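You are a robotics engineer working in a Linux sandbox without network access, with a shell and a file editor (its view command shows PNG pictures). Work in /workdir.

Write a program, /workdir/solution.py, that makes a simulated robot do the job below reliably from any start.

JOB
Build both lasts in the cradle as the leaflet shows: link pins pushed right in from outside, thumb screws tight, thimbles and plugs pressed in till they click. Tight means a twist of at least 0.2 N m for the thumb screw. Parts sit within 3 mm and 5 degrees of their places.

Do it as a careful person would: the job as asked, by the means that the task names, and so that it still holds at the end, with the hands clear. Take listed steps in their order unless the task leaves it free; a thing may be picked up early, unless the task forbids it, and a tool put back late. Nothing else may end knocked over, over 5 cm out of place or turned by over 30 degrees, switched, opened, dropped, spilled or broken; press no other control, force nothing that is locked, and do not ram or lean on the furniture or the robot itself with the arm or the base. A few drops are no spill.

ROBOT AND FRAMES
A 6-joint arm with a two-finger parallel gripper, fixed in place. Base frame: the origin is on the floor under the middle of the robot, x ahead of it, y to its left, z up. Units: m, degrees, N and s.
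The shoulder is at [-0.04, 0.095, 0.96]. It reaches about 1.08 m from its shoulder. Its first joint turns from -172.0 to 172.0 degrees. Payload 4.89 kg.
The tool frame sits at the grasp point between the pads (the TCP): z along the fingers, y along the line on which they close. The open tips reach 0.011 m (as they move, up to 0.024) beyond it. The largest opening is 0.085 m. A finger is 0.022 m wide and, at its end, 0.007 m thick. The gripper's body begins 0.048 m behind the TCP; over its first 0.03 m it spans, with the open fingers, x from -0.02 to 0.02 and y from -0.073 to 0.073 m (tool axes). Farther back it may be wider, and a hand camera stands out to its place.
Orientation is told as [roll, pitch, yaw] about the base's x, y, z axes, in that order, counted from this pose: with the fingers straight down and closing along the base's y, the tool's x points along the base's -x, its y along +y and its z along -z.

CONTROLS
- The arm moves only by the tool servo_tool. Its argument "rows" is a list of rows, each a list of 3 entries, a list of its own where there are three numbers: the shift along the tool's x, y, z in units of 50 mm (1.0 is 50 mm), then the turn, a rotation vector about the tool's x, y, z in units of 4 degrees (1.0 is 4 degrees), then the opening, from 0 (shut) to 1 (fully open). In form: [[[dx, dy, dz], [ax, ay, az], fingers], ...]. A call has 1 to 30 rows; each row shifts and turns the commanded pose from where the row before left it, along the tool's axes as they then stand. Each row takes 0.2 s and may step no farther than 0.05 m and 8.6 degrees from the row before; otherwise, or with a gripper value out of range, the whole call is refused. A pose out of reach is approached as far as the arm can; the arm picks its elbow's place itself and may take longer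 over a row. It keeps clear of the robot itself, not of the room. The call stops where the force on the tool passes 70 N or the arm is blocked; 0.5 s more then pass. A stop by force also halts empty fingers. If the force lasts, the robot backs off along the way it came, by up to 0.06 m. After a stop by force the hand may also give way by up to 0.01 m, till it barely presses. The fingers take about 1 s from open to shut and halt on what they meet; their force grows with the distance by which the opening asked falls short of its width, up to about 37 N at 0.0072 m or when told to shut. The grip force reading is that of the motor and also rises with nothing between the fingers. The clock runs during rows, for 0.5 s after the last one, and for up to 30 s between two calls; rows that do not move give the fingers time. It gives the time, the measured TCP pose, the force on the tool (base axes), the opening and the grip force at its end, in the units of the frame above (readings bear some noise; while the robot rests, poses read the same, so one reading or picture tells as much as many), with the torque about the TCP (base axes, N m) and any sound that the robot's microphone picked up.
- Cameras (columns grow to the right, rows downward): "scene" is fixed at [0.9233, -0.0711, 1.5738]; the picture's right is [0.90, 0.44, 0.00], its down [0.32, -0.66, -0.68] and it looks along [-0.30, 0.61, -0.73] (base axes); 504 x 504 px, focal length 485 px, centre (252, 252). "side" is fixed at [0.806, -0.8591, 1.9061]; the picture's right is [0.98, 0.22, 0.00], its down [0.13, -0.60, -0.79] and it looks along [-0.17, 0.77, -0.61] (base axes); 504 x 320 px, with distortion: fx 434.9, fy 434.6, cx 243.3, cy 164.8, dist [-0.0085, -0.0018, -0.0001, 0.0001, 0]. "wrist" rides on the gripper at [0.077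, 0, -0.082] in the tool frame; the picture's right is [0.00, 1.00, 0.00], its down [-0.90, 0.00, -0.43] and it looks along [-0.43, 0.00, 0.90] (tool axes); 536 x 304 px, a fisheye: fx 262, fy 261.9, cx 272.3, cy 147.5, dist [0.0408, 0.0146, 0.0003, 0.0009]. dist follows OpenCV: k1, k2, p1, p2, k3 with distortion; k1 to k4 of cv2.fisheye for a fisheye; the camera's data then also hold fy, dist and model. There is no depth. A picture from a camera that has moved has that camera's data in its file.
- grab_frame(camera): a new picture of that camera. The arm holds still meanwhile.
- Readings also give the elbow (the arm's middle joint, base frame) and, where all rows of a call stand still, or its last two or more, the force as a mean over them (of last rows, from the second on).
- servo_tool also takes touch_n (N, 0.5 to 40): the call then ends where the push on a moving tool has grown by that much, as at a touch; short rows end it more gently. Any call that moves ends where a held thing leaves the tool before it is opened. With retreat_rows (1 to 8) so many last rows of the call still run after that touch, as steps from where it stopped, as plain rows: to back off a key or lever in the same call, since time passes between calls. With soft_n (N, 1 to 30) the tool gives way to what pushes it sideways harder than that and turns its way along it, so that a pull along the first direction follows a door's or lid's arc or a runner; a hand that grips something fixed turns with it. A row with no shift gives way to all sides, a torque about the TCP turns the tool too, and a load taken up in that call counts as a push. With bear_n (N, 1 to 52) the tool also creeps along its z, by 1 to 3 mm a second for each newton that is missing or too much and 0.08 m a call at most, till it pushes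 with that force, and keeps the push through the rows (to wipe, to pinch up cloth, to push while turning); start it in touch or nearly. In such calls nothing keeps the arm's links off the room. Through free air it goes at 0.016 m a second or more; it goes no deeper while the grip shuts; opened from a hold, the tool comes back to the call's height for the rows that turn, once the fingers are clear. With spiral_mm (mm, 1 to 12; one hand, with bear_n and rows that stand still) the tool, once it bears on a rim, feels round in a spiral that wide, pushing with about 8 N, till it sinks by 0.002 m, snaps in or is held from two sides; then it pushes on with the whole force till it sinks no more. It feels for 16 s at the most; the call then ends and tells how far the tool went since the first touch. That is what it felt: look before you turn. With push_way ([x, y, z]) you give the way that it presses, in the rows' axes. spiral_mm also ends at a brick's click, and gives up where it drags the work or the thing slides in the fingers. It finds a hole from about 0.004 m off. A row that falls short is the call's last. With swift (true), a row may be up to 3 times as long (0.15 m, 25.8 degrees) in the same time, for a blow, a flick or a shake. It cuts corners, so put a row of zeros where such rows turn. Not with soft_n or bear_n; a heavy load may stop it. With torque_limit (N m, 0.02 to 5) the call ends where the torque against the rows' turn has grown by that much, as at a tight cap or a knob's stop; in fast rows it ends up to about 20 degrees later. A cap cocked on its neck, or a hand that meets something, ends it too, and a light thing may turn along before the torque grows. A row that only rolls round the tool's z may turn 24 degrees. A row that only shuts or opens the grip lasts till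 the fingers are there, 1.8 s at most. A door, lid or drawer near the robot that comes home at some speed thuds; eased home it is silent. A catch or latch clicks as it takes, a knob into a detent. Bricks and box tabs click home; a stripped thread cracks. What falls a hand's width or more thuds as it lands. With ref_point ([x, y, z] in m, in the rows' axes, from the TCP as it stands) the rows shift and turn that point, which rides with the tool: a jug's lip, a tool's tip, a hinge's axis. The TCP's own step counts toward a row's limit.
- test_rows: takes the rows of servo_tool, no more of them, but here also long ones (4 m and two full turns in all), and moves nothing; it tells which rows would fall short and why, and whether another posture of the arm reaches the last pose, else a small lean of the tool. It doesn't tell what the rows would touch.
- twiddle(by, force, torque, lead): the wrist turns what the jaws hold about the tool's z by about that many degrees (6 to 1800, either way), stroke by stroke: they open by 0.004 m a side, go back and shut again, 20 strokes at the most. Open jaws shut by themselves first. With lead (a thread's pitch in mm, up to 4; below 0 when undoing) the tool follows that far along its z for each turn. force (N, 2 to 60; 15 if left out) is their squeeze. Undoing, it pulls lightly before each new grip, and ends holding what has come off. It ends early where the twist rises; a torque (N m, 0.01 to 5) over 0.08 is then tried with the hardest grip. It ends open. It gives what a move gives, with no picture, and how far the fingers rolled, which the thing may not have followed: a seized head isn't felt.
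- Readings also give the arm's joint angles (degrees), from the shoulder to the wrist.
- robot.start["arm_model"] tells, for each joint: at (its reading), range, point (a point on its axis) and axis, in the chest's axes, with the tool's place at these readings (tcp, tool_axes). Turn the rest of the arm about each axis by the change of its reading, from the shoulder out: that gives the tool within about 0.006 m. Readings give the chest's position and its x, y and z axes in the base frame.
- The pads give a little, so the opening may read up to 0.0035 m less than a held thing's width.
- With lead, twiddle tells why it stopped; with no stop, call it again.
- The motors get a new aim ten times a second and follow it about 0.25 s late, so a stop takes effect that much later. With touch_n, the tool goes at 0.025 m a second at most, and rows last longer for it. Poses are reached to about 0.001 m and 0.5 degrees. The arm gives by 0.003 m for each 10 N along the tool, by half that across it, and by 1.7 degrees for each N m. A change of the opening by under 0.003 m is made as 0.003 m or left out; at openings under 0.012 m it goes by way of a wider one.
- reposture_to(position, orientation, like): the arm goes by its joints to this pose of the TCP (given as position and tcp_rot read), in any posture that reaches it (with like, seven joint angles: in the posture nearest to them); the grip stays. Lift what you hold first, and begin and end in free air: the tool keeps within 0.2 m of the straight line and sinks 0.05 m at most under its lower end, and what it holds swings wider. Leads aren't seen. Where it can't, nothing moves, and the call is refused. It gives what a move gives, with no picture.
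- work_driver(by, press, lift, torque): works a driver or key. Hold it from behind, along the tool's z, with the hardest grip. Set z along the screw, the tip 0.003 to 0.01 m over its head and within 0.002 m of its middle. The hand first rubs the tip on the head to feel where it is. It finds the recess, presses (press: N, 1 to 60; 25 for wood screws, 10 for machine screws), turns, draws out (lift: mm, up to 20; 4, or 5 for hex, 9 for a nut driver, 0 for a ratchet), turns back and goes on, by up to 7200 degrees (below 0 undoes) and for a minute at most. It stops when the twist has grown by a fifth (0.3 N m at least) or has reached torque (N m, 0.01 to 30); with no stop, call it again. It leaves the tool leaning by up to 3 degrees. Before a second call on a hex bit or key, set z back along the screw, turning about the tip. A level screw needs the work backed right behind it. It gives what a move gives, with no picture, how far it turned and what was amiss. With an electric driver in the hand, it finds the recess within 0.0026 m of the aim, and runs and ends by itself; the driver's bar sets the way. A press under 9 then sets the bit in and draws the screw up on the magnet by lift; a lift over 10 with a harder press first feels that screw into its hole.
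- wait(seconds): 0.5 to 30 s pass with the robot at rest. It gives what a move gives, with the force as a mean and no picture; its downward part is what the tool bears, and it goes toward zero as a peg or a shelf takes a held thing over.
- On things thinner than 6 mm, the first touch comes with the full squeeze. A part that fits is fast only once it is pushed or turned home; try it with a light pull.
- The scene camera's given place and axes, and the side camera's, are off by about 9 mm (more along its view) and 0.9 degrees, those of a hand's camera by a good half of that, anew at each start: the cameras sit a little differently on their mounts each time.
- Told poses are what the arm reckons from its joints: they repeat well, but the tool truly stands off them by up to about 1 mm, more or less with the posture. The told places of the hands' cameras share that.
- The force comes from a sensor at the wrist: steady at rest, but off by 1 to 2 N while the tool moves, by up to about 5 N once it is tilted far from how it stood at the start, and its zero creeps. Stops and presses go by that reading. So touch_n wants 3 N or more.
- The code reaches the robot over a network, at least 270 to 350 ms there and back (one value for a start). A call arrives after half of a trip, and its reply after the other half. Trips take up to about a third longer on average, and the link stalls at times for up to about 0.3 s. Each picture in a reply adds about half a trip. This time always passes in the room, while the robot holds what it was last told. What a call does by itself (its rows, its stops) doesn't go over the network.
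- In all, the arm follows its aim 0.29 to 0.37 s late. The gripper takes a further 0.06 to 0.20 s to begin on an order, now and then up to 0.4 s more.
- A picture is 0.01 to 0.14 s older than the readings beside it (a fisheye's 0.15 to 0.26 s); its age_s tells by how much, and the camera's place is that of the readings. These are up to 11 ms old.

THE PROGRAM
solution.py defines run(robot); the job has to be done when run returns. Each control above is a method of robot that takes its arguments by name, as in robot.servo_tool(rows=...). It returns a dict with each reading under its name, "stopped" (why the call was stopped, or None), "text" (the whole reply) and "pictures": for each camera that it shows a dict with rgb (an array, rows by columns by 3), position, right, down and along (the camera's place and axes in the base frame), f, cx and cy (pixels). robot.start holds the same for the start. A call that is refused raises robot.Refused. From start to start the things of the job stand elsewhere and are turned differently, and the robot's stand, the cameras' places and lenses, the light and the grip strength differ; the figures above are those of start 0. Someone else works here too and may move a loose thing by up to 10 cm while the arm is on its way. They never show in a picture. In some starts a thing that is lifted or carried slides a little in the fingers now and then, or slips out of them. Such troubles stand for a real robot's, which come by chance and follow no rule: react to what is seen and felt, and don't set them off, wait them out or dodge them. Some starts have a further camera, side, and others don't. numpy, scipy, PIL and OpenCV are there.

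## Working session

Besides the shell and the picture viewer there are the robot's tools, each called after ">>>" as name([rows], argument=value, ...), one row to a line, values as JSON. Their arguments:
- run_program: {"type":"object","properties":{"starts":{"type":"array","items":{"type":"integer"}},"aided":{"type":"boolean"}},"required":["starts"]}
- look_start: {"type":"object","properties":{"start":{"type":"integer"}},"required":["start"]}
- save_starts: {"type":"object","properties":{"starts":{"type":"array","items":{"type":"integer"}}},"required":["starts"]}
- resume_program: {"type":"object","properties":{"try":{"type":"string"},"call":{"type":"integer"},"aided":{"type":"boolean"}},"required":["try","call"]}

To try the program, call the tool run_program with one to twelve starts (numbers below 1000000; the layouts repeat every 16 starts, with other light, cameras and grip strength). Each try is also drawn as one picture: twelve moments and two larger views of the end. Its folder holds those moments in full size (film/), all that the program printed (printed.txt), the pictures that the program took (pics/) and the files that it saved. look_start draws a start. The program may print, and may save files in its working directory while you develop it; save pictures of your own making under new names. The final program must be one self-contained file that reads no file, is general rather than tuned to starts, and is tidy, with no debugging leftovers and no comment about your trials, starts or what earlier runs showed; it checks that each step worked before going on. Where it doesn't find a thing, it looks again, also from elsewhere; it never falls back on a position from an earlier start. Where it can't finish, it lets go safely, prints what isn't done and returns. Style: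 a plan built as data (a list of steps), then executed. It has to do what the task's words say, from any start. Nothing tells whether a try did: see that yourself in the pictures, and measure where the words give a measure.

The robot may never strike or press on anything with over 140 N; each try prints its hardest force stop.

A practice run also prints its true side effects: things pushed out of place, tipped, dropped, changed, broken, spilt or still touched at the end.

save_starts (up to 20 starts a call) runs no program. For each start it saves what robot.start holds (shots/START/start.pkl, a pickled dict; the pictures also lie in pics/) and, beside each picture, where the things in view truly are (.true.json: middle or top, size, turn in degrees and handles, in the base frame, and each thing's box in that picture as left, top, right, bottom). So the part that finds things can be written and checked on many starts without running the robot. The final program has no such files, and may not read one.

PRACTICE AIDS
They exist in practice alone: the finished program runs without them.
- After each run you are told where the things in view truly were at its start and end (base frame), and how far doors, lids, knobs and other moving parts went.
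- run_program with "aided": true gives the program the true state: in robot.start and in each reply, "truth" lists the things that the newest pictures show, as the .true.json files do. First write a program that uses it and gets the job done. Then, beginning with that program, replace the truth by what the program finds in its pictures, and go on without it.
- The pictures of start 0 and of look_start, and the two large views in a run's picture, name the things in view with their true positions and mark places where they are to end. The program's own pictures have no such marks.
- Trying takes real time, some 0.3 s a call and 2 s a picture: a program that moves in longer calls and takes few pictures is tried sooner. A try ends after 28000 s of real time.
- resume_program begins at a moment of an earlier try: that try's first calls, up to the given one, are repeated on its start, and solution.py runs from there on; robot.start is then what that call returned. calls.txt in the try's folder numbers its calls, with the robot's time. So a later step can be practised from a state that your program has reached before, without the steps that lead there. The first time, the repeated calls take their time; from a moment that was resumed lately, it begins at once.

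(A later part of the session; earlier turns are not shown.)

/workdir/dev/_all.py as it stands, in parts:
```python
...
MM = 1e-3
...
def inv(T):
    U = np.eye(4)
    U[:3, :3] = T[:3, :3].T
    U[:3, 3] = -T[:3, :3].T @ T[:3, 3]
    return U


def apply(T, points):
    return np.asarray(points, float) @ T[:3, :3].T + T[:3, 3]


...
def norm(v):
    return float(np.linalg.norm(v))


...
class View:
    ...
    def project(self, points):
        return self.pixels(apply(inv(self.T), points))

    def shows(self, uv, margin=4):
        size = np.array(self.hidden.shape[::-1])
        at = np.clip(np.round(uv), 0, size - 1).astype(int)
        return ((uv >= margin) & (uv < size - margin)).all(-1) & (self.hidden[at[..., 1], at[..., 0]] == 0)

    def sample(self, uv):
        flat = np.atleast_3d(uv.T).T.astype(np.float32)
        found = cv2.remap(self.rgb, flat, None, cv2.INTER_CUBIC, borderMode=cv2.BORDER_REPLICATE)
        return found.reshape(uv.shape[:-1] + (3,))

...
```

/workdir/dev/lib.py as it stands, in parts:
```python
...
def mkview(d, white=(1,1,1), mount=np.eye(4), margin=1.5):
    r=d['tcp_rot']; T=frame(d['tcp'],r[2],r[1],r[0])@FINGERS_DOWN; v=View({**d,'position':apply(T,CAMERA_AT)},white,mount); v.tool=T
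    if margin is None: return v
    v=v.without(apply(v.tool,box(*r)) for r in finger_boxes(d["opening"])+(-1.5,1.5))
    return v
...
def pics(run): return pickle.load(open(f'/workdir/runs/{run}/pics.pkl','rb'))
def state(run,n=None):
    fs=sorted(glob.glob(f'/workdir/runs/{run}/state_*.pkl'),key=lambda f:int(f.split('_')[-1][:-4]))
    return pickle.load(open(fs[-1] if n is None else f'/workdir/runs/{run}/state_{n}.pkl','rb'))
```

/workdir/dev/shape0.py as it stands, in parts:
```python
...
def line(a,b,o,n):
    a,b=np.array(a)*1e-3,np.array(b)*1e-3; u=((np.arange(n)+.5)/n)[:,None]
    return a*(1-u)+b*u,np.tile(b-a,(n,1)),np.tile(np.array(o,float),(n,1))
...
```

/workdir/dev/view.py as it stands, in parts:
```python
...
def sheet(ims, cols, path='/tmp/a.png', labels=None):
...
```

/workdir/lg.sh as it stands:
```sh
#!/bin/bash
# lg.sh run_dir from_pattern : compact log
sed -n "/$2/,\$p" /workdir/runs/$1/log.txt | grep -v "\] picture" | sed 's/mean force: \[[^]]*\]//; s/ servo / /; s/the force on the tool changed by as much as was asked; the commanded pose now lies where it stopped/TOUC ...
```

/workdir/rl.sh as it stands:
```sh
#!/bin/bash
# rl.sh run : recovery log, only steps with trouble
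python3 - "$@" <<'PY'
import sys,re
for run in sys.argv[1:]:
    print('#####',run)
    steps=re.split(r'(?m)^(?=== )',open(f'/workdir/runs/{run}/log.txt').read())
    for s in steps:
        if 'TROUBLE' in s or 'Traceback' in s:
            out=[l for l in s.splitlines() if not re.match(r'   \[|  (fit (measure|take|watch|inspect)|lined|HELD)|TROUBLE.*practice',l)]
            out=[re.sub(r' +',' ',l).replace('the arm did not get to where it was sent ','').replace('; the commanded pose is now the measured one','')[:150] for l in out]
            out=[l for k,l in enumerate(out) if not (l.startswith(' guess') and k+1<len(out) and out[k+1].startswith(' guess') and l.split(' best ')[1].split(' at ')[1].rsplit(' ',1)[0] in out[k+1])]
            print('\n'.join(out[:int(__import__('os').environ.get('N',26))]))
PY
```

```bash
cd /workdir/dev; cat view.py; cat > t50.py <<'EOF'
exec(open('/workdir/dev/lib.py').read())
# rectified views of the empty left tray
run='024_start6'
s=state(run); P=pics(run)
trays=[d for d in s['things'] if d['kind']=='tray']
ims=[]
for t in trays:
    T=t['T']
    cands=[]
    for d in P:
        if d['n']<1075: continue
        v=mkview(d,s['white'],s['mount'])
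        c=apply(T,(0,0,0.022))
        uv=v.project(apply(T,[(x,y,0.022) for x in(-.07,.07) for y in (-.07,.07)]))
        if v.shows(uv).all(): cands.append((norm(c-v.T[:3,3]),d['n'],v))
    cands.sort(key=lambda c:c[0])
    for dist,n,v in cands[:3]:
        g=np.mgrid[-80:80:.4,-80:80:.4]
        pts=apply(T,np.dstack([g[1],-g[0],np.full(g[0].shape,22)])*MM)
        im=v.sample(v.project(pts)); print(n,dist,apply(inv(T),v.T[:3,3]))
        im=np.ascontiguousarray(np.clip(im*1.4,0,255).astype(np.uint8))
        for k in range(-60,61,20):
            cv2.line(im,(int(200+k*2.5),0),(int(200+k*2.5),8),(255,0,0)); cv2.line(im,(0,int(200+k*2.5)),(8,int(200+k*2.5)),(255,0,0))
        ims.append(im)
sheet(ims,3)
EOF
python t50.py
```

```text
import numpy as np, cv2
from PIL import Image
def sheet(ims, cols, path='/tmp/a.png', labels=None):
    h=max(i.shape[0] for i in ims); w=max(i.shape[1] for i in ims)
    rows=(len(ims)+cols-1)//cols
    W=np.zeros((h*rows,w*cols,3),np.uint8)
    for k,i in enumerate(ims):
        if i.ndim==2: i=np.dstack([i]*3)
        i=np.ascontiguousarray(np.clip(i,0,255).astype(np.uint8))
        if labels is not None: cv2.putText(i,str(labels[k]),(3,14),0,0.5,(255,0,255),1)
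        W[(k//cols)*h:(k//cols)*h+i.shape[0],(k%cols)*w:(k%cols)*w+i.shape[1]]=i
    Image.fromarray(W).save(path)
def zoom(im,s,box=None):
    if box is not None: im=im[box[1]:box[3],box[0]:box[2]]
    return cv2.resize(im,None,fx=s,fy=s,interpolation=cv2.INTER_CUBIC)
1080 0.35911611754469686 [-0.01 -0.11  0.36]
1129 0.3597341277164055 [-0.01 -0.11  0.36]
1084 0.506870491735563 [-0.1  -0.36  0.36]
1094 0.2246012899674135 [-0.11  0.07  0.21]
1096 0.24731903414034614 [0.02 0.09 0.25]
1092 0.2742285375425243 [-0.04  0.19  0.21]
```

View /tmp/a.png

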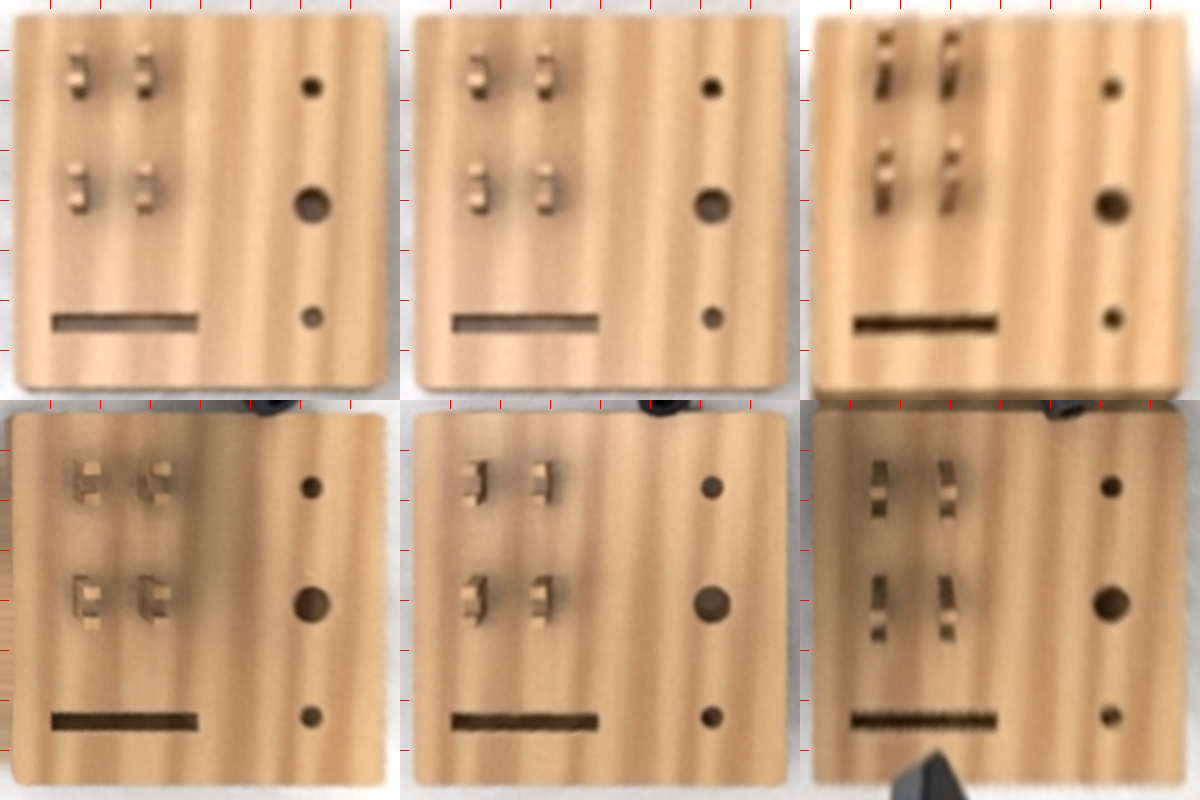

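```bash
cd /workdir; ls runs | tail -12; ./lg.sh 024_start11 "== STEP 10" 210 | grep -v "servo [0-9]* p=.*o=85" | head -120
```

```text
022_start4
023_start12
023_start2
023_start7
023_start9
024_start10
024_start11
024_start5
024_start6
024_start8
025_start14
025_start15
== STEP 10 [416] push in the left rear pin
 [417] 1171s 16 p=[278.3,631.6,889.8] r=[0.0,-0.1,45.6] F=[-0.3,0.8,1.1] o=23.7 g=0.1 
 fit inspect tray v=[1.2 1.6 0. 0. 0. 0.2] s=0.97 n=99 e=0.15 at [-116.6 226.5 0.6] 
 TAKE link pin at [-153,228,26] w=13.5 cost=-100 lean=0 err [-0.7 -1.4 -0.4] 89.8 tilt 90
 [419] 1178s 24 {'touch_n': 6} p=[278.5,632.9,789.6] r=[0.0,-0.1,45.7] F=[-0.5,0.4,1.2] o=23.7 g=0.1 
 [420] 1179s 1 p=[278.3,633.1,789.7] r=[0.1,-0.1,45.7] F=[-1.2,0.8,1.4] o=13.1 g=41.7 
 [421] 1181s 2 p=[278.1,633.2,799.0] r=[0.0,-0.1,45.7] F=[-0.6,-0.1,0.0] o=13.1 g=41.4 
DROP link pin [421] 2 20 at [-153,228,35]
 [422] 1182s 4 p=[288.1,636.1,800.7] r=[0.0,-0.1,40.3] F=[-0.7,0.1,0.8] o=24.8 g=0.0 
 [423] 1184s 1 p=[287.8,636.0,802.5] r=[0.0,-0.1,39.8] F=[-1.1,0.8,3.9] o=0.0 g=32.2 
TROUBLE [423] dropped for practice
 letgo link pin [0. 0. 0. 0. 0. 0.] at [-145,220,39]
 [424] 1186s 1 p=[287.7,635.7,802.2] r=[0.0,-0.1,39.8] F=[-0.6,0.9,1.5] o=24.0 g=0.2 
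 [425] 1188s 6 p=[287.5,636.5,892.4] r=[0.0,-0.1,39.8] F=[-0.6,0.2,0.7] o=24.0 g=0.1 
 [426] 1190s 3 p=[287.6,636.5,893.4] r=[0.0,-0.1,39.8] F=[-0.6,0.3,1.0] o=24.0 g=0.0 
 SURVEY 426 {'link pin': 1}
 [427] 1194s 12 p=[335.9,756.0,1015.6] r=[0.0,5.2,70.1] F=[-0.9,0.7,0.7] o=85.1 g=0.0 
 [429] 1198s 15 p=[297.3,793.6,1015.6] r=[0.0,4.9,20.0] F=[-0.2,0.3,0.5] o=85.1 g=0.1 
 [431] 1203s 16 p=[498.6,532.8,1020.7] r=[0.0,9.9,45.0] F=[-0.6,0.1,1.1] o=85.1 g=0.1 
 [433] 1208s 16 p=[768.7,354.1,1021.2] r=[-0.1,10.2,69.8] F=[-1.1,0.3,1.2] o=85.1 g=0.0 
 [435] 1212s 15 p=[744.6,378.0,1021.5] r=[-0.1,10.0,20.0] F=[-0.5,0.2,0.8] o=85.1 g=0.1 
 [437] 1219s 21 p=[339.0,645.1,894.7] r=[0.1,-5.1,-79.9] F=[-0.6,0.7,1.2] o=85.1 g=0.2 
 [439] 1224s 16 p=[304.8,632.2,894.8] r=[-0.3,-11.9,-19.9] F=[-0.6,0.2,1.0] o=85.1 g=0.1 
 [441] 1229s 17 p=[309.9,584.1,895.5] r=[-0.1,-14.8,45.2] F=[-0.7,0.9,1.4] o=85.1 g=0.1 
 [443] 1233s 14 p=[367.8,641.6,896.0] r=[-0.2,24.9,45.2] F=[-1.6,-0.1,1.0] o=85.1 g=0.0 
 [445] 1238s 18 p=[358.4,578.2,896.1] r=[0.1,-11.9,110.1] F=[0.0,0.5,0.7] o=85.1 g=0.0 
 [447] 1243s 16 p=[372.2,613.0,894.4] r=[0.0,-5.0,170.0] F=[-1.1,0.1,0.9] o=85.1 g=0.1 
 guess link pin near [-150,170,25] views 6 best 0.57 at [-147,173,12] 4s
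 guess link pin near [-147,173,12] views 6 best 0.61 at [-147,173,12] 1s
 LYING link pin s=0.53 n=126 at [-145,172,14] z-axis [0.03 0.03 1. ] err [ -6.4 52.6 -12.1] -91.1 tilt 90
 [449] 1255s 30 p=[299.6,655.0,895.1] r=[-3.3,-2.7,-41.0] F=[-0.7,0.5,1.7] o=85.1 g=0.1 
 [450] 1258s 10 p=[285.7,662.8,894.5] r=[0.0,-5.2,-79.8] F=[-0.9,0.2,0.6] o=85.1 g=0.1 
 [452] 1262s 16 p=[251.7,649.5,896.0] r=[0.0,-12.0,-20.0] F=[-0.9,0.4,1.1] o=85.1 g=0.1 
 [454] 1267s 17 p=[257.2,601.3,895.8] r=[-0.2,-14.9,45.2] F=[-0.8,0.7,0.6] o=85.1 g=0.2 
 [456] 1272s 14 p=[314.3,659.0,896.1] r=[-0.1,24.9,45.2] F=[-0.5,-0.5,0.4] o=85.1 g=0.1 
 [458] 1277s 18 p=[305.2,595.6,895.8] r=[-0.1,-11.8,110.0] F=[-0.6,0.3,0.7] o=85.1 g=0.0 
 [460] 1281s 16 p=[319.0,630.6,894.9] r=[0.2,-5.1,170.3] F=[-0.5,0.0,0.4] o=85.1 g=0.1 
 guess link pin near [-175,220,25] views 6 best 0.32 at [-156,223,26] 4s
 guess link pin near [-156,223,26] views 6 best 0.34 at [-156,221,25] 1s
 LYING link pin s=0.70 n=232 at [-153,224,27] z-axis [-0.04 -0.02 1. ] err [-0.2 -0.9 0.4] 91.2 tilt 90
 [462] 1294s 30 p=[347.7,666.8,894.9] r=[-3.0,-2.9,-40.9] F=[-1.0,0.2,0.8] o=85.1 g=0.0 
 [463] 1297s 10 p=[352.5,673.3,895.5] r=[-0.2,-5.0,-80.1] F=[-1.2,0.4,0.9] o=85.1 g=0.1 
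 [465] 1301s 16 p=[318.6,660.2,896.1] r=[-0.2,-12.1,-20.0] F=[-1.4,0.2,0.2] o=85.1 g=0.1 
 [467] 1306s 17 p=[324.3,612.3,896.1] r=[-0.2,-14.9,45.0] F=[-0.4,0.8,0.5] o=85.1 g=0.1 
 [469] 1310s 14 p=[380.8,669.5,896.5] r=[-0.1,25.1,45.1] F=[-0.8,-0.3,0.0] o=85.1 g=0.1 
 [471] 1315s 18 p=[372.4,606.1,896.8] r=[-0.1,-12.0,110.1] F=[-0.6,-0.1,0.8] o=85.1 g=0.1 
 [473] 1320s 16 p=[385.8,640.7,894.9] r=[-0.1,-4.9,170.1] F=[-0.7,-0.4,0.4] o=85.1 g=0.0 
 guess link pin near [-120,180,25] views 6 best 0.52 at [-142,173,16] 4s
 guess link pin near [-142,173,16] views 6 best 0.60 at [-146,173,14] 1s
 LYING link pin s=0.58 n=139 at [-144,172,13] z-axis [-0.04 -0.04 1. ] err [ 2.6 -53.7 -13.3] 93.5 tilt 90
 [475] 1332s 24 p=[530.9,649.3,866.6] r=[-0.2,15.0,45.1] F=[-1.1,-0.1,0.8] o=60.5 g=0.1 
 fit measure left forepart v=[ 0. 0.1 0. 0. 0. -0. ] s=0.85 n=185 e=0.40 at [-28. 59.5 0.3] err [-1.8 -0.4 0.3] 0.5 tilt 0
 fit measure heel part v=[0. 0.1 0. 0. 0. 0. ] s=0.79 n=121 e=0.62 at [-27.9 60. 0.1] err [-0.6 -0.5 0.3] 0.3 tilt 0
 [477] 1336s 11 p=[616.2,564.2,866.3] r=[-0.2,15.0,45.2] F=[-1.5,-0.2,0.8] o=60.0 g=0.0 
 fit measure right forepart v=[-0.2 -0.1 0. 0. 0. -0.1] s=0.83 n=186 e=0.40 at [-27.2 -61. 0.9] err [-2.1 -0.6 0.3] 0.1 tilt 0
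 fit measure heel part v=[-0.1 -0. 0. 0. 0. 0.1] s=0.77 n=118 e=0.61 at [-28.1 -60. -0. ] err [-1.1 -0.9 0.3] 0.2 tilt 0
 TAKE link pin at [-153,224,27] w=13.5 cost=-100 lean=2 err [-0.2 -0.9 0.4] 91.2 tilt 90
 [479] 1341s 16 p=[281.1,627.6,894.3] r=[-0.3,-2.3,49.0] F=[-1.2,0.5,0.8] o=24.0 g=0.0 
 [480] 1346s 24 {'touch_n': 6} p=[281.8,627.8,789.7] r=[-0.3,-2.4,49.0] F=[-1.1,0.3,1.0] o=24.0 g=0.0 
 [481] 1348s 1 p=[281.7,628.0,789.8] r=[-0.3,-2.4,49.0] F=[-1.6,0.6,1.1] o=13.1 g=41.9 
 [482] 1350s 7 p=[281.7,627.1,804.3] r=[0.0,0.0,47.0] F=[-1.3,0.1,0.9] o=13.1 g=41.9 
 [483] 1353s 15 {'touch_n': 4} p=[281.9,627.2,793.9] r=[0.1,-0.3,47.2] F=[-1.4,0.0,0.8] o=13.1 g=41.7 row 10: TOUCH2
 letgo link pin [ 0.5 0.3 3.6 0.1 -0.2 0.2] at [-154,222,26]
 [484] 1355s 1 p=[282.0,626.6,793.8] r=[-0.3,-0.1,47.2] F=[-1.1,0.0,0.6] o=24.0 g=0.2 
 [485] 1357s 7 p=[281.4,627.0,894.0] r=[-0.3,-0.1,47.2] F=[-0.9,-0.2,0.6] o=24.0 g=0.0 
 [486] 1359s 7 p=[282.1,626.8,889.6] r=[0.0,0.3,46.7] F=[-1.1,0.0,1.1] o=24.0 g=0.0 
 fit inspect tray v=[1.3 0.2 0. 0. 0. 0.7] s=0.97 n=99 e=0.18 at [-116.3 221.5 2.5] 
 TAKE link pin at [-153,221,26] w=13.5 cost=-100 lean=0 err [ 2.4 -2.1 -4.4] 77.7 tilt 108
 [488] 1366s 24 {'touch_n': 6} p=[283.6,626.7,789.4] r=[0.0,0.3,47.7] F=[-0.9,0.0,1.4] o=24.0 g=0.0 
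 [489] 1367s 1 p=[283.5,626.7,789.5] r=[0.0,0.4,47.7] F=[-1.3,0.3,1.3] o=13.6 g=41.9 
 [490] 1373s 23 p=[425.0,683.1,797.6] r=[-0.2,0.4,-44.8] F=[-1.0,0.1,0.7] o=13.6 g=41.8 
 HELD link pin [491] truth-belief in tool [ 3.1 1.3 -3.3] tilt 107 SLID
 [492] 1375s 3 p=[429.1,680.2,799.0] r=[-0.2,0.4,-44.8] F=[-0.4,-0.1,0.7] o=13.6 g=42.1 
 lined [ 0.1 0.1 0.3 -0.2 0. -0.1]
 [493] 1378s 30 {'touch_n': 5} p=[436.4,672.4,799.1] r=[-0.2,0.4,-44.8] F=[-0.8,-0.1,0.4] o=13.1 g=41.7 row 10: TOUCH2
 [494] 1387s 3 {'bear_n': 7,'spiral_mm': 4,'push_way': [-1.0,0.0,-0.01]} p=[466.4,643.7,810.1] r=[-0.2,-2.0,-44.5] F=[-1.5,1.6,1.3] o=13.1 g=41.9 / the tool went since the first touch: [0.0286,-0.0279,0.0107] /
 [495] 1392s 20 p=[428.9,679.8,810.4] r=[-0.1,-2.1,-44.5] F=[-0.8,0.0,0.7] o=13.1 g=41.9 
 [496] 1394s 4 p=[429.0,679.2,798.4] r=[0.1,0.2,-44.5] F=[-0.6,0.2,0.9] o=13.1 g=42.2 
 lined [ 0.8 -0.2 -0.1 0.1 -0.2 0.2]
 [497] 1401s 30 {'touch_n': 5} p=[461.1,649.2,799.8] r=[0.1,0.2,-44.5] F=[-0.7,0.8,1.2] o=13.1 g=41.7 row 30: TOUCH2
 [498] 1405s 3 {'bear_n': 7,'spiral_mm': 6,'push_way': [-1.0,-0.0,-0.0]} p=[466.7,643.2,802.2] r=[0.1,0.2,-44.5] F=[-1.1,0.1,1.1] o=13.1 g=42.0 / the tool went since the first touch: [0.0057,-0.0053,0.0026] / r
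 letgo link pin [ 0.9 0.5 3.5 0.1 -0.2 0.2] at [-45,69,35]
 [499] 1406s 1 p=[466.6,643.2,802.2] r=[0.1,0.2,-44.5] F=[-0.9,-0.1,0.5] o=24.0 g=0.0 
 [500] 1408s 6 p=[466.7,643.0,893.5] r=[0.1,0.2,-44.5] F=[-0.7,0.1,1.3] o=24.0 g=0.1 
 [501] 1414s 20 p=[530.7,649.4,866.7] r=[0.2,15.0,45.3] F=[-0.8,0.1,1.1] o=60.0 g=0.1 
 fit measure left forepart v=[ 1.1 -0.2 0. 0. 0. 0.6] s=0.85 n=186 e=0.41 at [-26.9 58.6 0.9] err [-2.2 -0.5 0.3] 0.1 tilt 0
 fit measure heel part v=[ 0. -0.4 0. 0. 0. -1.6] s=0.80 n=129 e=0.64 at [-27.9 58.3 -1.5] err [-1.2 -1.6 0.3] -0.3 tilt 0
 [503] 1417s 9 p=[495.9,624.5,832.7] r=[-0.1,0.0,45.3] F=[-0.6,0.0,0.8] o=81.3 g=0.0 
 [504] 1421s 14 {'touch_n': 5} p=[496.6,624.6,797.4] r=[-0.1,0.0,45.3] F=[-0.6,0.5,1.3] o=81.3 g=0.1 
 [505] 1423s 1 p=[496.9,624.5,797.9] r=[-0.2,0.0,45.3] F=[0.9,0.3,2.0] o=61.1 g=0.6 
 [506] 1424s 1 p=[496.5,624.6,797.6] r=[-0.2,0.0,45.3] F=[-0.7,0.6,0.8] o=81.3 g=0.0 
TROUBLE [506] the last measures 61 mm at the rear pin instead of 66
 [507] 1426s 5 p=[496.3,624.5,894.2] r=[-0.2,0.0,45.3] F=[-0.5,0.5,0.8] o=81.3 g=0.0 
 SURVEY 507 {}
 [508] 1430s 14 p=[335.0,754.9,1016.5] r=[0.0,5.1,69.9] F=[-0.7,0.2,1.0] o=85.1 g=0.0 
 [510] 1434s 15 p=[297.1,793.2,1016.5] r=[-0.1,5.0,20.2] F=[-0.7,0.3,0.7] o=85.1 g=0.0 
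 [512] 1439s 16 p=[499.1,532.7,1020.9] r=[-0.2,9.9,45.1] F=[-1.3,0.2,0.4] o=85.1 g=0.0 
 [514] 1444s 16 p=[767.9,353.9,1020.3] r=[0.0,10.1,70.0] F=[-0.6,0.1,0.9] o=85.1 g=0.1 
 [516] 1448s 15 p=[745.5,378.3,1020.5] r=[0.1,10.1,20.0] F=[-0.1,0.1,0.6] o=85.1 g=0.0 
 [518] 1455s 17 p=[531.5,650.1,866.7] r=[-0.1,15.0,44.8] F=[-0.8,0.1,0.6] o=60.5 g=0.0 
 fit measure left forepart v=[ 0.1 0. 0. 0. 0. -0.1] s=0.83 n=181 e=0.41 at [-26.8 58.8 0.8] err [-2. -0.5 0.3] -0.0 tilt 0
 fit measure heel part v=[-0.1 1.6 0. 0. 0. 0.3] s=0.83 n=118 e=0.59 at [-28. 60.2 -1.2] err [-0.6 -0.7 0.3] 0.0 tilt 0
 [520] 1459s 11 p=[616.7,565.0,866.6] r=[0.0,15.0,44.8] F=[-1.1,0.2,1.0] o=60.5 g=0.0 
 fit measure right forepart v=[0.2 0.1 0. 0. 0. 0.1] s=0.84 n=194 e=0.44 at [-27. -61. 1.] err [-1.9 -0.5 0.3] 0.2 tilt 0
 fit measure heel part v=[0. 0.1 0. 0. 0. 0.1] s=0.77 n=115 e=0.60 at [-28.1 -59.8 0. ] err [-1.1 -0.8 0.3] 0.2 tilt 0
 [522] 1463s 11 p=[531.3,650.2,866.7] r=[0.0,14.9,45.3] F=[-1.0,-0.4,1.1] o=60.5 g=0.0 
 fit measure left forepart v=[-0.2 0.1 0. 0. 0. 0. ] s=0.86 n=187 e=0.40 at [-27. 58.9 0.8] err [-2.2 -0.4 0.3] -0.0 tilt 0
 fit measure heel part v=[-0.2 0.2 0. 0. 0. -0. ] s=0.87 n=125 e=0.53 at [-28.1 60.3 -1.2] err [-0.8 -0.6 0.3] 0.0 tilt 0
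 [524] 1466s 9 p=[496.3,624.7,832.9] r=[0.1,0.2,45.3] F=[-0.8,0.6,1.3] o=81.3 g=0.0 
 [525] 1470s 14 {'touch_n': 5} p=[496.7,624.7,798.3] r=[0.1,0.2,45.3] F=[-0.7,0.1,0.7] o=81.3 g=0.0 
 [526] 1471s 1 p=[496.7,624.7,798.5] r=[0.1,0.2,45.3] F=[-0.6,-0.6,0.8] o=61.6 g=0.6 
 [527] 1473s 1 p=[496.6,624.7,797.6] r=[0.1,0.2,45.3] F=[-1.0,0.0,0.9] o=81.6 g=0.1 
TROUBLE [527] the last measures 62 mm at the rear pin instead of 66
 [528] 1475s 5 p=[496.5,624.7,894.3] r=[0.1,0.0,45.3] F=[-0.7,0.5,1.0] o=81.6 g=0.0 
 SURVEY 528 {}
 [529] 1478s 14 p=[336.0,756.1,1016.3] r=[0.1,5.0,70.3] F=[-0.6,-0.1,0.8] o=85.1 g=0.0 
 [531] 1483s 15 p=[298.2,793.8,1016.2] r=[0.0,4.9,20.1] F=[-0.6,-0.1,0.9] o=85.1 g=0.0 
 [533] 1488s 16 p=[499.5,532.5,1020.7] r=[0.1,10.0,45.1] F=[-0.7,0.4,0.9] o=85.1 g=0.0 
 [535] 1492s 16 p=[768.8,353.8,1019.9] r=[0.1,10.0,70.0] F=[-0.9,0.9,1.0] o=85.1 g=0.0 
 [537] 1497s 15 p=[744.3,378.9,1020.5] r=[0.0,10.1,20.0] F=[-0.7,-0.3,0.7] o=85.1 g=0.1 
```

```bash
cd /workdir; for r in 023_start12 023_start2 023_start7 023_start9 024_start5 024_start6 024_start8 024_start10; do N=60 ./rl.sh $r | awk '/#####/{print} /^== STEP/{p=($0~/pin/)} p' | grep -v "guess\|SURVEY\|letgo link pin \[0. 0. 0" | cut -c1-140 | head -34; done
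```

```text
##### 023_start12
== STEP 9 [236] push in the right front pin
 TAKE link pin at [-136, -415, 26] w=13.5 cost=-100 lean=0 err [ 0.4 1. -0.2] 90.1 tilt 90
DROP link pin [241] 23 24 at [-10, -128, 48]
 LYING link pin s=0.34 n=89 at [-9, -100, 30] z-axis [-0.02 0.04 1. ] err [20.9 2.1 28.3] 88.7 tilt 100
 LYING link pin s=0.71 n=228 at [-9, -123, 3] z-axis [ 0.09 -0.21 0.97] err [-0.5 0.4 0.7] 87.7 tilt 100
 TAKE link pin at [-9, -123, 3] w=13.5 cost=-88 lean=5 err [-0.5 0.5 0.6] 87.7 tilt 100
 letgo link pin [-0.1 -0. -2.3 -0.1 0.2 -0.1] at [-136, -415, 26]
 TAKE link pin at [-136, -415, 26] w=13.5 cost=-100 lean=0 err [-0.7 0.4 -0.2] 90.1 tilt 90
 letgo link pin [-1.3 0.2 0.6 -0.4 0.1 -0.1] at [-10, -70, 35]
##### 023_start2
== STEP 10 [224] push in the left rear pin
 TAKE link pin at [-151, 398, 26] w=13.5 cost=-100 lean=0 err [ 0.2 -0.4 0.2] 89.9 tilt 90
DROP link pin [229] 9 22 at [-103, 286, 36]
 LYING link pin s=0.56 n=174 at [-92, 277, -8] z-axis [ 0.13 -0. 0.99] err [ 0.6 3.9 -4.2] 86.4 tilt 85
 TAKE link pin at [-92, 277, -8] w=13.5 cost=12 lean=0 err [ 0.6 3.9 -4.2] 86.4 tilt 85
 letgo link pin [ 0.1 0.2 -3.8 0.1 -0.2 -0.1] at [-100, 220, -1]
 LYING link pin s=0.68 n=219 at [-99, 219, -2] z-axis [0.05 0.03 1. ] err [ 0.3 -0.1 1.8] 90.7 tilt 85
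 TAKE link pin at [-99, 219, -2] w=13.5 cost=-97 lean=3 err [ 0.3 -0.1 1.8] 90.7 tilt 85
 letgo link pin [-1.4 0.3 -0.9 -0.1 0.1 0.2] at [-151, 398, 26]
 TAKE link pin at [-151, 398, 26] w=13.5 cost=-100 lean=0 err [ 1.4 -0.5 0.2] 90.0 tilt 90
 letgo link pin [ 0.9 -0.3 0.5 0.3 0.1 0.1] at [-45, 69, 35]
##### 023_start7
##### 023_start9
##### 024_start5
== STEP 8 [326] push in the left front pin
 TAKE link pin at [-148, 452, 26] w=13.5 cost=-100 lean=0 err [0.6 0.6 0.7] 89.6 tilt 90
DROP link pin [331] 17 26 at [-50, 225, 14]
 LYING link pin s=0.66 n=218 at [-50, 228, -3] z-axis [ 0.03 -0.18 0.98] err [0. 0.9 1.1] 91.3 tilt 85
 LYING link pin s=0.59 n=110 at [-153, 356, 12] z-axis [-0.08 -0.04 1. ] err [ 10.1 -48.6 -14.4] 86.2 tilt 90
 LYING link pin s=0.67 n=222 at [-50, 227, -3] z-axis [ 0.03 -0.18 0.98] err [0.5 0.6 1.2] 92.3 tilt 85
 TAKE link pin at [-50, 227, -3] w=13.5 cost=-97 lean=5 err [0.5 0.4 1.3] 92.3 tilt 85
 letgo link pin [-0.2 -0. -0.4 0.1 0.2 -0. ] at [-149, 452, 26]
 TAKE link pin at [-148, 452, 26] w=13.5 cost=-100 lean=0 err [ 1.3 -0.1 0.7] 90.8 tilt 90
 letgo link pin [0.5 0.1 0.6 0.3 0.2 0.2] at [-10, 70, 35]
== STEP 9 [417] push in the right front pin
 TAKE link pin at [-152, -313, 26] w=13.5 cost=-100 lean=0 err [0.2 0.5 0.7] 90.1 tilt 90
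DROP link pin [422] 18 19 at [-9, -128, 62]
 LYING link pin s=0.36 n=85 at [-27, -95, 12] z-axis [-0.19 -0.17 0.97] err [ 29.1 -116.5 24.5] 164.2 tilt 85
 LYING link pin s=0.60 n=198 at [2, -214, -3] z-axis [0.16 0.09 0.98] err [ 0.5 -0.4 1.2] -90.6 tilt 85
 LYING link pin s=0.61 n=202 at [4, -212, -5] z-axis [ 0.14 -0.07 0.99] err [-0.6 2.2 -1.4] -86.5 tilt 85
 LYING link pin s=0.54 n=112 at [-26, -27, 19] z-axis [-0.08 0.16 0.98] err [-31.8 -90.7 -32.2] -171.7 tilt 90
 TAKE link pin at [2, -214, -3] w=13.5 cost=-97 lean=5 err [ 0.5 -0.2 1.3] -90.6 tilt 85
 letgo link pin [-0.8 0.2 -1.2 -0.1 0.3 -0.3] at [-152, -313, 26]
 TAKE link pin at [-152, -313, 26] w=13.5 cost=-100 lean=0 err [ 0.9 -0.8 0.7] -89.8 tilt 90
 letgo link pin [-0.1 0.5 0.6 -0.1 0.3 0. ] at [-8, -70, 35]
== STEP 10 [518] push in the left rear pin
 TAKE link pin at [-154, 406, 26] w=13.5 cost=-100 lean=0 err [ 0.6 -0.3 0.7] 89.6 tilt 90
DROP link pin [523] 22 23 at [-45, 126, 66]
 LYING link pin s=0.30 n=97 at [-32, 107, 32] z-axis [0.17 0.3 0.94] err [-19.5 37. -6.4] -177.0 tilt 90
 LYING link pin s=0.67 n=221 at [-44, 224, -3] z-axis [0.05 0.17 0.98] err [-0.2 0.1 1.2] -88.7 tilt 85
 LYING link pin s=0.67 n=218 at [-44, 224, -3] z-axis [-0.17 -0.05 0.98] err [-0.5 -0.5 1.1] -88.8 tilt 85
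 LYING link pin s=0.58 n=82 at [-34, 29, 7] z-axis [-0.09 0.13 0.99] err [-18.7 -41.6 -34.1] 170.9 tilt 90
 TAKE link pin at [-44, 224, -3] w=13.5 cost=-97 lean=5 err [-0.2 -0.1 1.2] -88.7 tilt 85
 letgo link pin [ 2.1 0.6 -0.1 0. 0.2 -0.3] at [-155, 407, 26]
 TAKE link pin at [-154, 406, 26] w=13.5 cost=-100 lean=0 err [-1. -0.2 0.7] -89.5 tilt 90
 letgo link pin [-2.3 -0.1 0.4 0.4 0.1 0.1] at [-45, 68, 35]
##### 024_start6
== STEP 8 [276] push in the left front pin
 TAKE link pin at [-130, 414, 26] w=13.5 cost=-100 lean=0 err [ 0.6 0.3 -0.1] 89.5 tilt 90
DROP link pin [281] 16 23 at [-35, 197, 14]
 LYING link pin s=0.65 n=213 at [-36, 197, -3] z-axis [ 0.02 -0.18 0.98] err [ 1. -0.5 0.6] 89.4 tilt 85
 LYING link pin s=0.67 n=221 at [-35, 198, -3] z-axis [ 0.03 -0.18 0.98] err [1.1 0. 0.5] 90.4 tilt 85
 LYING link pin s=0.60 n=84 at [-114, 317, 12] z-axis [-0.08 -0.08 0.99] err [ 5. -51.6 -15.3] 93.0 tilt 90
 TAKE link pin at [-35, 198, -3] w=13.5 cost=-97 lean=5 err [ 1.1 -0.1 0.5] 90.4 tilt 85
 letgo link pin [ 0.2 0.4 -1. 0.1 -0. -0.2] at [-130, 413, 26]
 TAKE link pin at [-130, 414, 26] w=13.5 cost=-100 lean=0 err [-0.3 -0.6 -0.1] 90.5 tilt 90
 letgo link pin [-0.9 -0.1 0.2 -0.3 -0.1 0.3] at [-9, 70, 35]
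== STEP 9 [365] push in the right front pin
 TAKE link pin at [-143, -355, 26] w=13.5 cost=-100 lean=0 err [ 0.7 -0.1 -0.1] 89.9 tilt 90
DROP link pin [370] 5 21 at [-114, -311, 56]
 LYING link pin s=0.56 n=143 at [-146, -406, 14] z-axis [0.03 0. 1. ] err [ 3.3 -97.5 -10.2] 91.4 tilt 90
 LYING link pin s=0.85 n=292 at [-112, -298, 24] z-axis [-0.26 0.44 0.86] err [ 0. -0.1 -0.7] -172.6 tilt 61
 TAKE link pin at [-112, -298, 24] w=13.5 cost=-100 lean=31 err [ 0. -0.1 -0.7] -172.6 tilt 61
 letgo link pin [-0.1 0.8 -0.2 0.1 -0.2 -0.3] at [-144, -355, 26]
 TAKE link pin at [-144, -355, 26] w=13.5 cost=-100 lean=0 err [ 0.4 -0.5 -0.1] -89.1 tilt 90
 letgo link pin [-0.1 -0.3 0.5 -0. 0.2 0. ] at [-9, -70, 35]
== STEP 10 [442] push in the left rear pin
 TAKE link pin at [-126, 367, 26] w=13.5 cost=-100 lean=0 err [ 0.7 -0.2 -0.1] 89.5 tilt 90
DROP link pin [447] 14 20 at [-60, 180, 15]
 LYING link pin s=0.67 n=220 at [-60, 179, -1] z-axis [0.06 0.14 0.99] err [ 1.6 -0.1 2. ] 89.3 tilt 85
 LYING link pin s=0.68 n=220 at [-59, 180, -3] z-axis [ 0.02 -0.18 0.98] err [1.4 0.5 0.4] 90.0 tilt 85
 LYING link pin s=0.60 n=85 at [-114, 318, 12] z-axis [-0.07 -0.09 0.99] err [-46. 139.7 18.5] 159.1 tilt 85
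 TAKE link pin at [-59, 180, -3] w=13.5 cost=-97 lean=5 err [1.4 0.4 0.5] 90.0 tilt 85
 letgo link pin [ 0.2 0.8 -0.3 0.1 -0.1 -0.3] at [-126, 367, 26]
 TAKE link pin at [-126, 367, 26] w=13.5 cost=-100 lean=0 err [ 0.9 -0.5 -0.1] 89.7 tilt 90
 letgo link pin [ 0.2 0.5 0.2 -0.2 -0.1 0.1] at [-45, 69, 35]
== STEP 11 [531] push in the right rear pin
 TAKE link pin at [-137, -309, 26] w=13.5 cost=-100 lean=0 err [ 0.6 -0.9 -0.1] 90.1 tilt 90
DROP link pin [536] 7 21 at [-103, -250, 37]
 LYING link pin s=0.68 n=223 at [-87, -243, -3] z-axis [0.18 0.02 0.98] err [ 1. -0.3 0.5] 93.4 tilt 85
##### 024_start8
== STEP 8 [314] push in the left front pin
 TAKE link pin at [-133, 395, 26] w=13.5 cost=-100 lean=0 err [ 0.5 -0.3 0.2] 90.3 tilt 90
DROP link pin [319] 6 22 at [-98, 332, 55]
 LYING link pin s=0.59 n=109 at [-105, 304, 12] z-axis [0.06 0.09 0.99] err [ -4.3 49.7 -12.6] -86.6 tilt 90
 LYING link pin s=0.59 n=185 at [-74, 347, 19] z-axis [-0.17 0.04 0.98] err [-0. -0. 0.7] 86.1 tilt 85
 LYING link pin s=0.67 n=82 at [-101, 302, 12] z-axis [-0.04 -0.07 1. ] err [-39.6 -34.8 -3.3] -79.3 tilt 85
 TAKE link pin at [-74, 347, 19] w=5.5 cost=23 lean=3 err [-0. -0.1 0.7] 86.1 tilt 85
 letgo link pin [-0.3 -0.5 -0.1 -0. -0. -0.1] at [20, 220, -1]
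 LYING link pin s=0.58 n=186 at [20, 220, -3] z-axis [-0.17 -0.05 0.98] err [0. 0.9 0.6] 88.5 tilt 85
 TAKE link pin at [20, 220, -3] w=13.5 cost=-97 lean=5 err [0. 0.8 0.7] 88.5 tilt 85
 letgo link pin [ 0.6 1.1 -0.3 -0. -0. -0.3] at [-133, 395, 26]
 TAKE link pin at [-133, 396, 26] w=13.5 cost=-100 lean=0 err [-0.4 -0.1 0.2] 90.1 tilt 90
 letgo link pin [-0. 1. 1.5 -0.3 -0.1 1.2] at [-10, 71, 35]
== STEP 9 [427] push in the right front pin
 TAKE link pin at [-137, -370, 26] w=13.5 cost=-100 lean=0 err [ 0.8 -0.2 0.2] 89.8 tilt 90
DROP link pin [432] 10 21 at [-70, -249, 36]
 LYING link pin s=0.65 n=202 at [-61, -237, -3] z-axis [0.17 0.07 0.98] err [0.2 0.2 0.7] 89.1 tilt 85
 LYING link pin s=0.64 n=200 at [-60, -237, -3] z-axis [0.16 0.07 0.98] err [ 0.7 -0.2 0.8] 90.4 tilt 85
 LYING link pin s=0.67 n=129 at [-138, -421, 13] z-axis [-0.04 -0.03 1. ] err [ 1. -97.1 -12.5] 90.7 tilt 90
 TAKE link pin at [-61, -237, -3] w=13.5 cost=-97 lean=5 err [0.2 0. 0.7] 89.1 tilt 85
 letgo link pin [-1.5 0.5 -0.2 -0.4 -0.1 -0.1] at [-137, -370, 26]
 TAKE link pin at [-137, -370, 26] w=13.5 cost=-100 lean=0 err [ 1.7 -1.1 0.2] 90.8 tilt 90
 letgo link pin [ 0.8 0.1 0.6 0.1 0.1 -0.4] at [-10, -70, 35]
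== STEP 10 [516] push in the left rear pin
 TAKE link pin at [-122, 351, 26] w=13.5 cost=-100 lean=0 err [ 1.2 -0.1 0.2] 90.0 tilt 90
DROP link pin [521] 4 22 at [-109, 324, 37]
 LYING link pin s=0.66 n=87 at [-105, 304, 12] z-axis [0.06 0.09 0.99] err [ 4.4 19.1 -7.1] -74.3 tilt 85
 LYING link pin s=0.53 n=89 at [-103, 305, 12] z-axis [0.04 0.07 1. ] err [ 2.9 19.3 -6.5] -73.6 tilt 85
 LYING link pin s=0.35 n=114 at [-152, 361, 19] z-axis [0.02 0.18 0.98] err [45. 38.3 -1.4] -170.4 tilt 85
 MAKE ROOM link pin
TROUBLE [578] the link pin can't be gripped where it lies
 MAKE ROOM link pin
TROUBLE [593] the link pin can't be gripped where it lies
##### 024_start10
== STEP 10 [282] push in the left rear pin
 TAKE link pin at [-140, 350, 26] w=13.5 cost=-100 lean=0 err [-0. 0.5 -0.8] 90.3 tilt 90
DROP link pin [287] 4 22 at [-125, 323, 37]
 LYING link pin s=0.53 n=129 at [-123, 302, 14] z-axis [-0. 0.02 1. ] err [ 1.8 21.7 -5.9] -77.3 tilt 85
 LYING link pin s=0.52 n=116 at [-123, 302, 14] z-axis [0.01 0.04 1. ] err [ 2.3 21.8 -6.3] -76.9 tilt 85
 LYING link pin s=0.69 n=225 at [-126, 323, 19] z-axis [ 0.17 -0.06 0.98] err [-0.5 -0.7 -0.2] 87.7 tilt 85
 TAKE link pin at [-126, 323, 19] w=13.5 cost=-97 lean=5 err [-0.5 -0.6 -0.3] 87.7 tilt 85
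TROUBLE [347] the fingers met something on their way to the link pin
 LYING link pin s=0.58 n=95 at [-122, 303, 12] z-axis [-0.05 -0.06 1. ] err [ -0.5 -26.1 -7.2] 81.9 tilt 85
 LYING link pin s=0.66 n=218 at [-126, 330, 19] z-axis [ 0.17 -0.07 0.98] err [-0.4 0.3 -0.4] 67.8 tilt 85
 LYING link pin s=0.62 n=108 at [-125, 303, 12] z-axis [0.04 0.1 0.99] err [ 5.8 25.6 -8.4] -90.2 tilt 85
 TAKE link pin at [-126, 330, 19] w=13.5 cost=-92 lean=3 err [-0.4 0.3 -0.3] 67.8 tilt 85
TROUBLE [403] the fingers met something on their way to the link pin
 LYING link pin s=0.58 n=111 at [-122, 303, 12] z-axis [-0.04 -0.06 1. ] err [ -1.2 -25.3 -7. ] 90.4 tilt 85
 LYING link pin s=0.60 n=101 at [-124, 303, 12] z-axis [0.06 0.11 0.99] err [ 5.2 24.8 -8.6] -83.1 tilt 85
 LYING link pin s=0.72 n=236 at [-126, 328, 19] z-axis [ 0.17 -0.06 0.98] err [-1.1 -0.5 -0.3] 79.7 tilt 85
 TAKE link pin at [-126, 328, 19] w=13.5 cost=8 lean=5 err [-1.1 -0.4 -0.4] 79.7 tilt 85
TROUBLE [460] the fingers met something on their way to the link pin
 LYING link pin s=0.57 n=126 at [-122, 301, 13] z-axis [ 0.01 -0.04 1. ] err [ -5.5 -28.7 -6.1] 90.7 tilt 85
 LYING link pin s=0.56 n=121 at [-121, 301, 13] z-axis [-0. -0.05 1. ] err [ -5. -28.6 -6.1] 90.6 tilt 85
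 LYING link pin s=0.66 n=218 at [-125, 330, 18] z-axis [0.09 0.07 0.99] err [-0.3 0.1 -1.2] 71.7 tilt 85
 MAKE ROOM link pin
TROUBLE [513] the link pin can't be gripped where it lies
```

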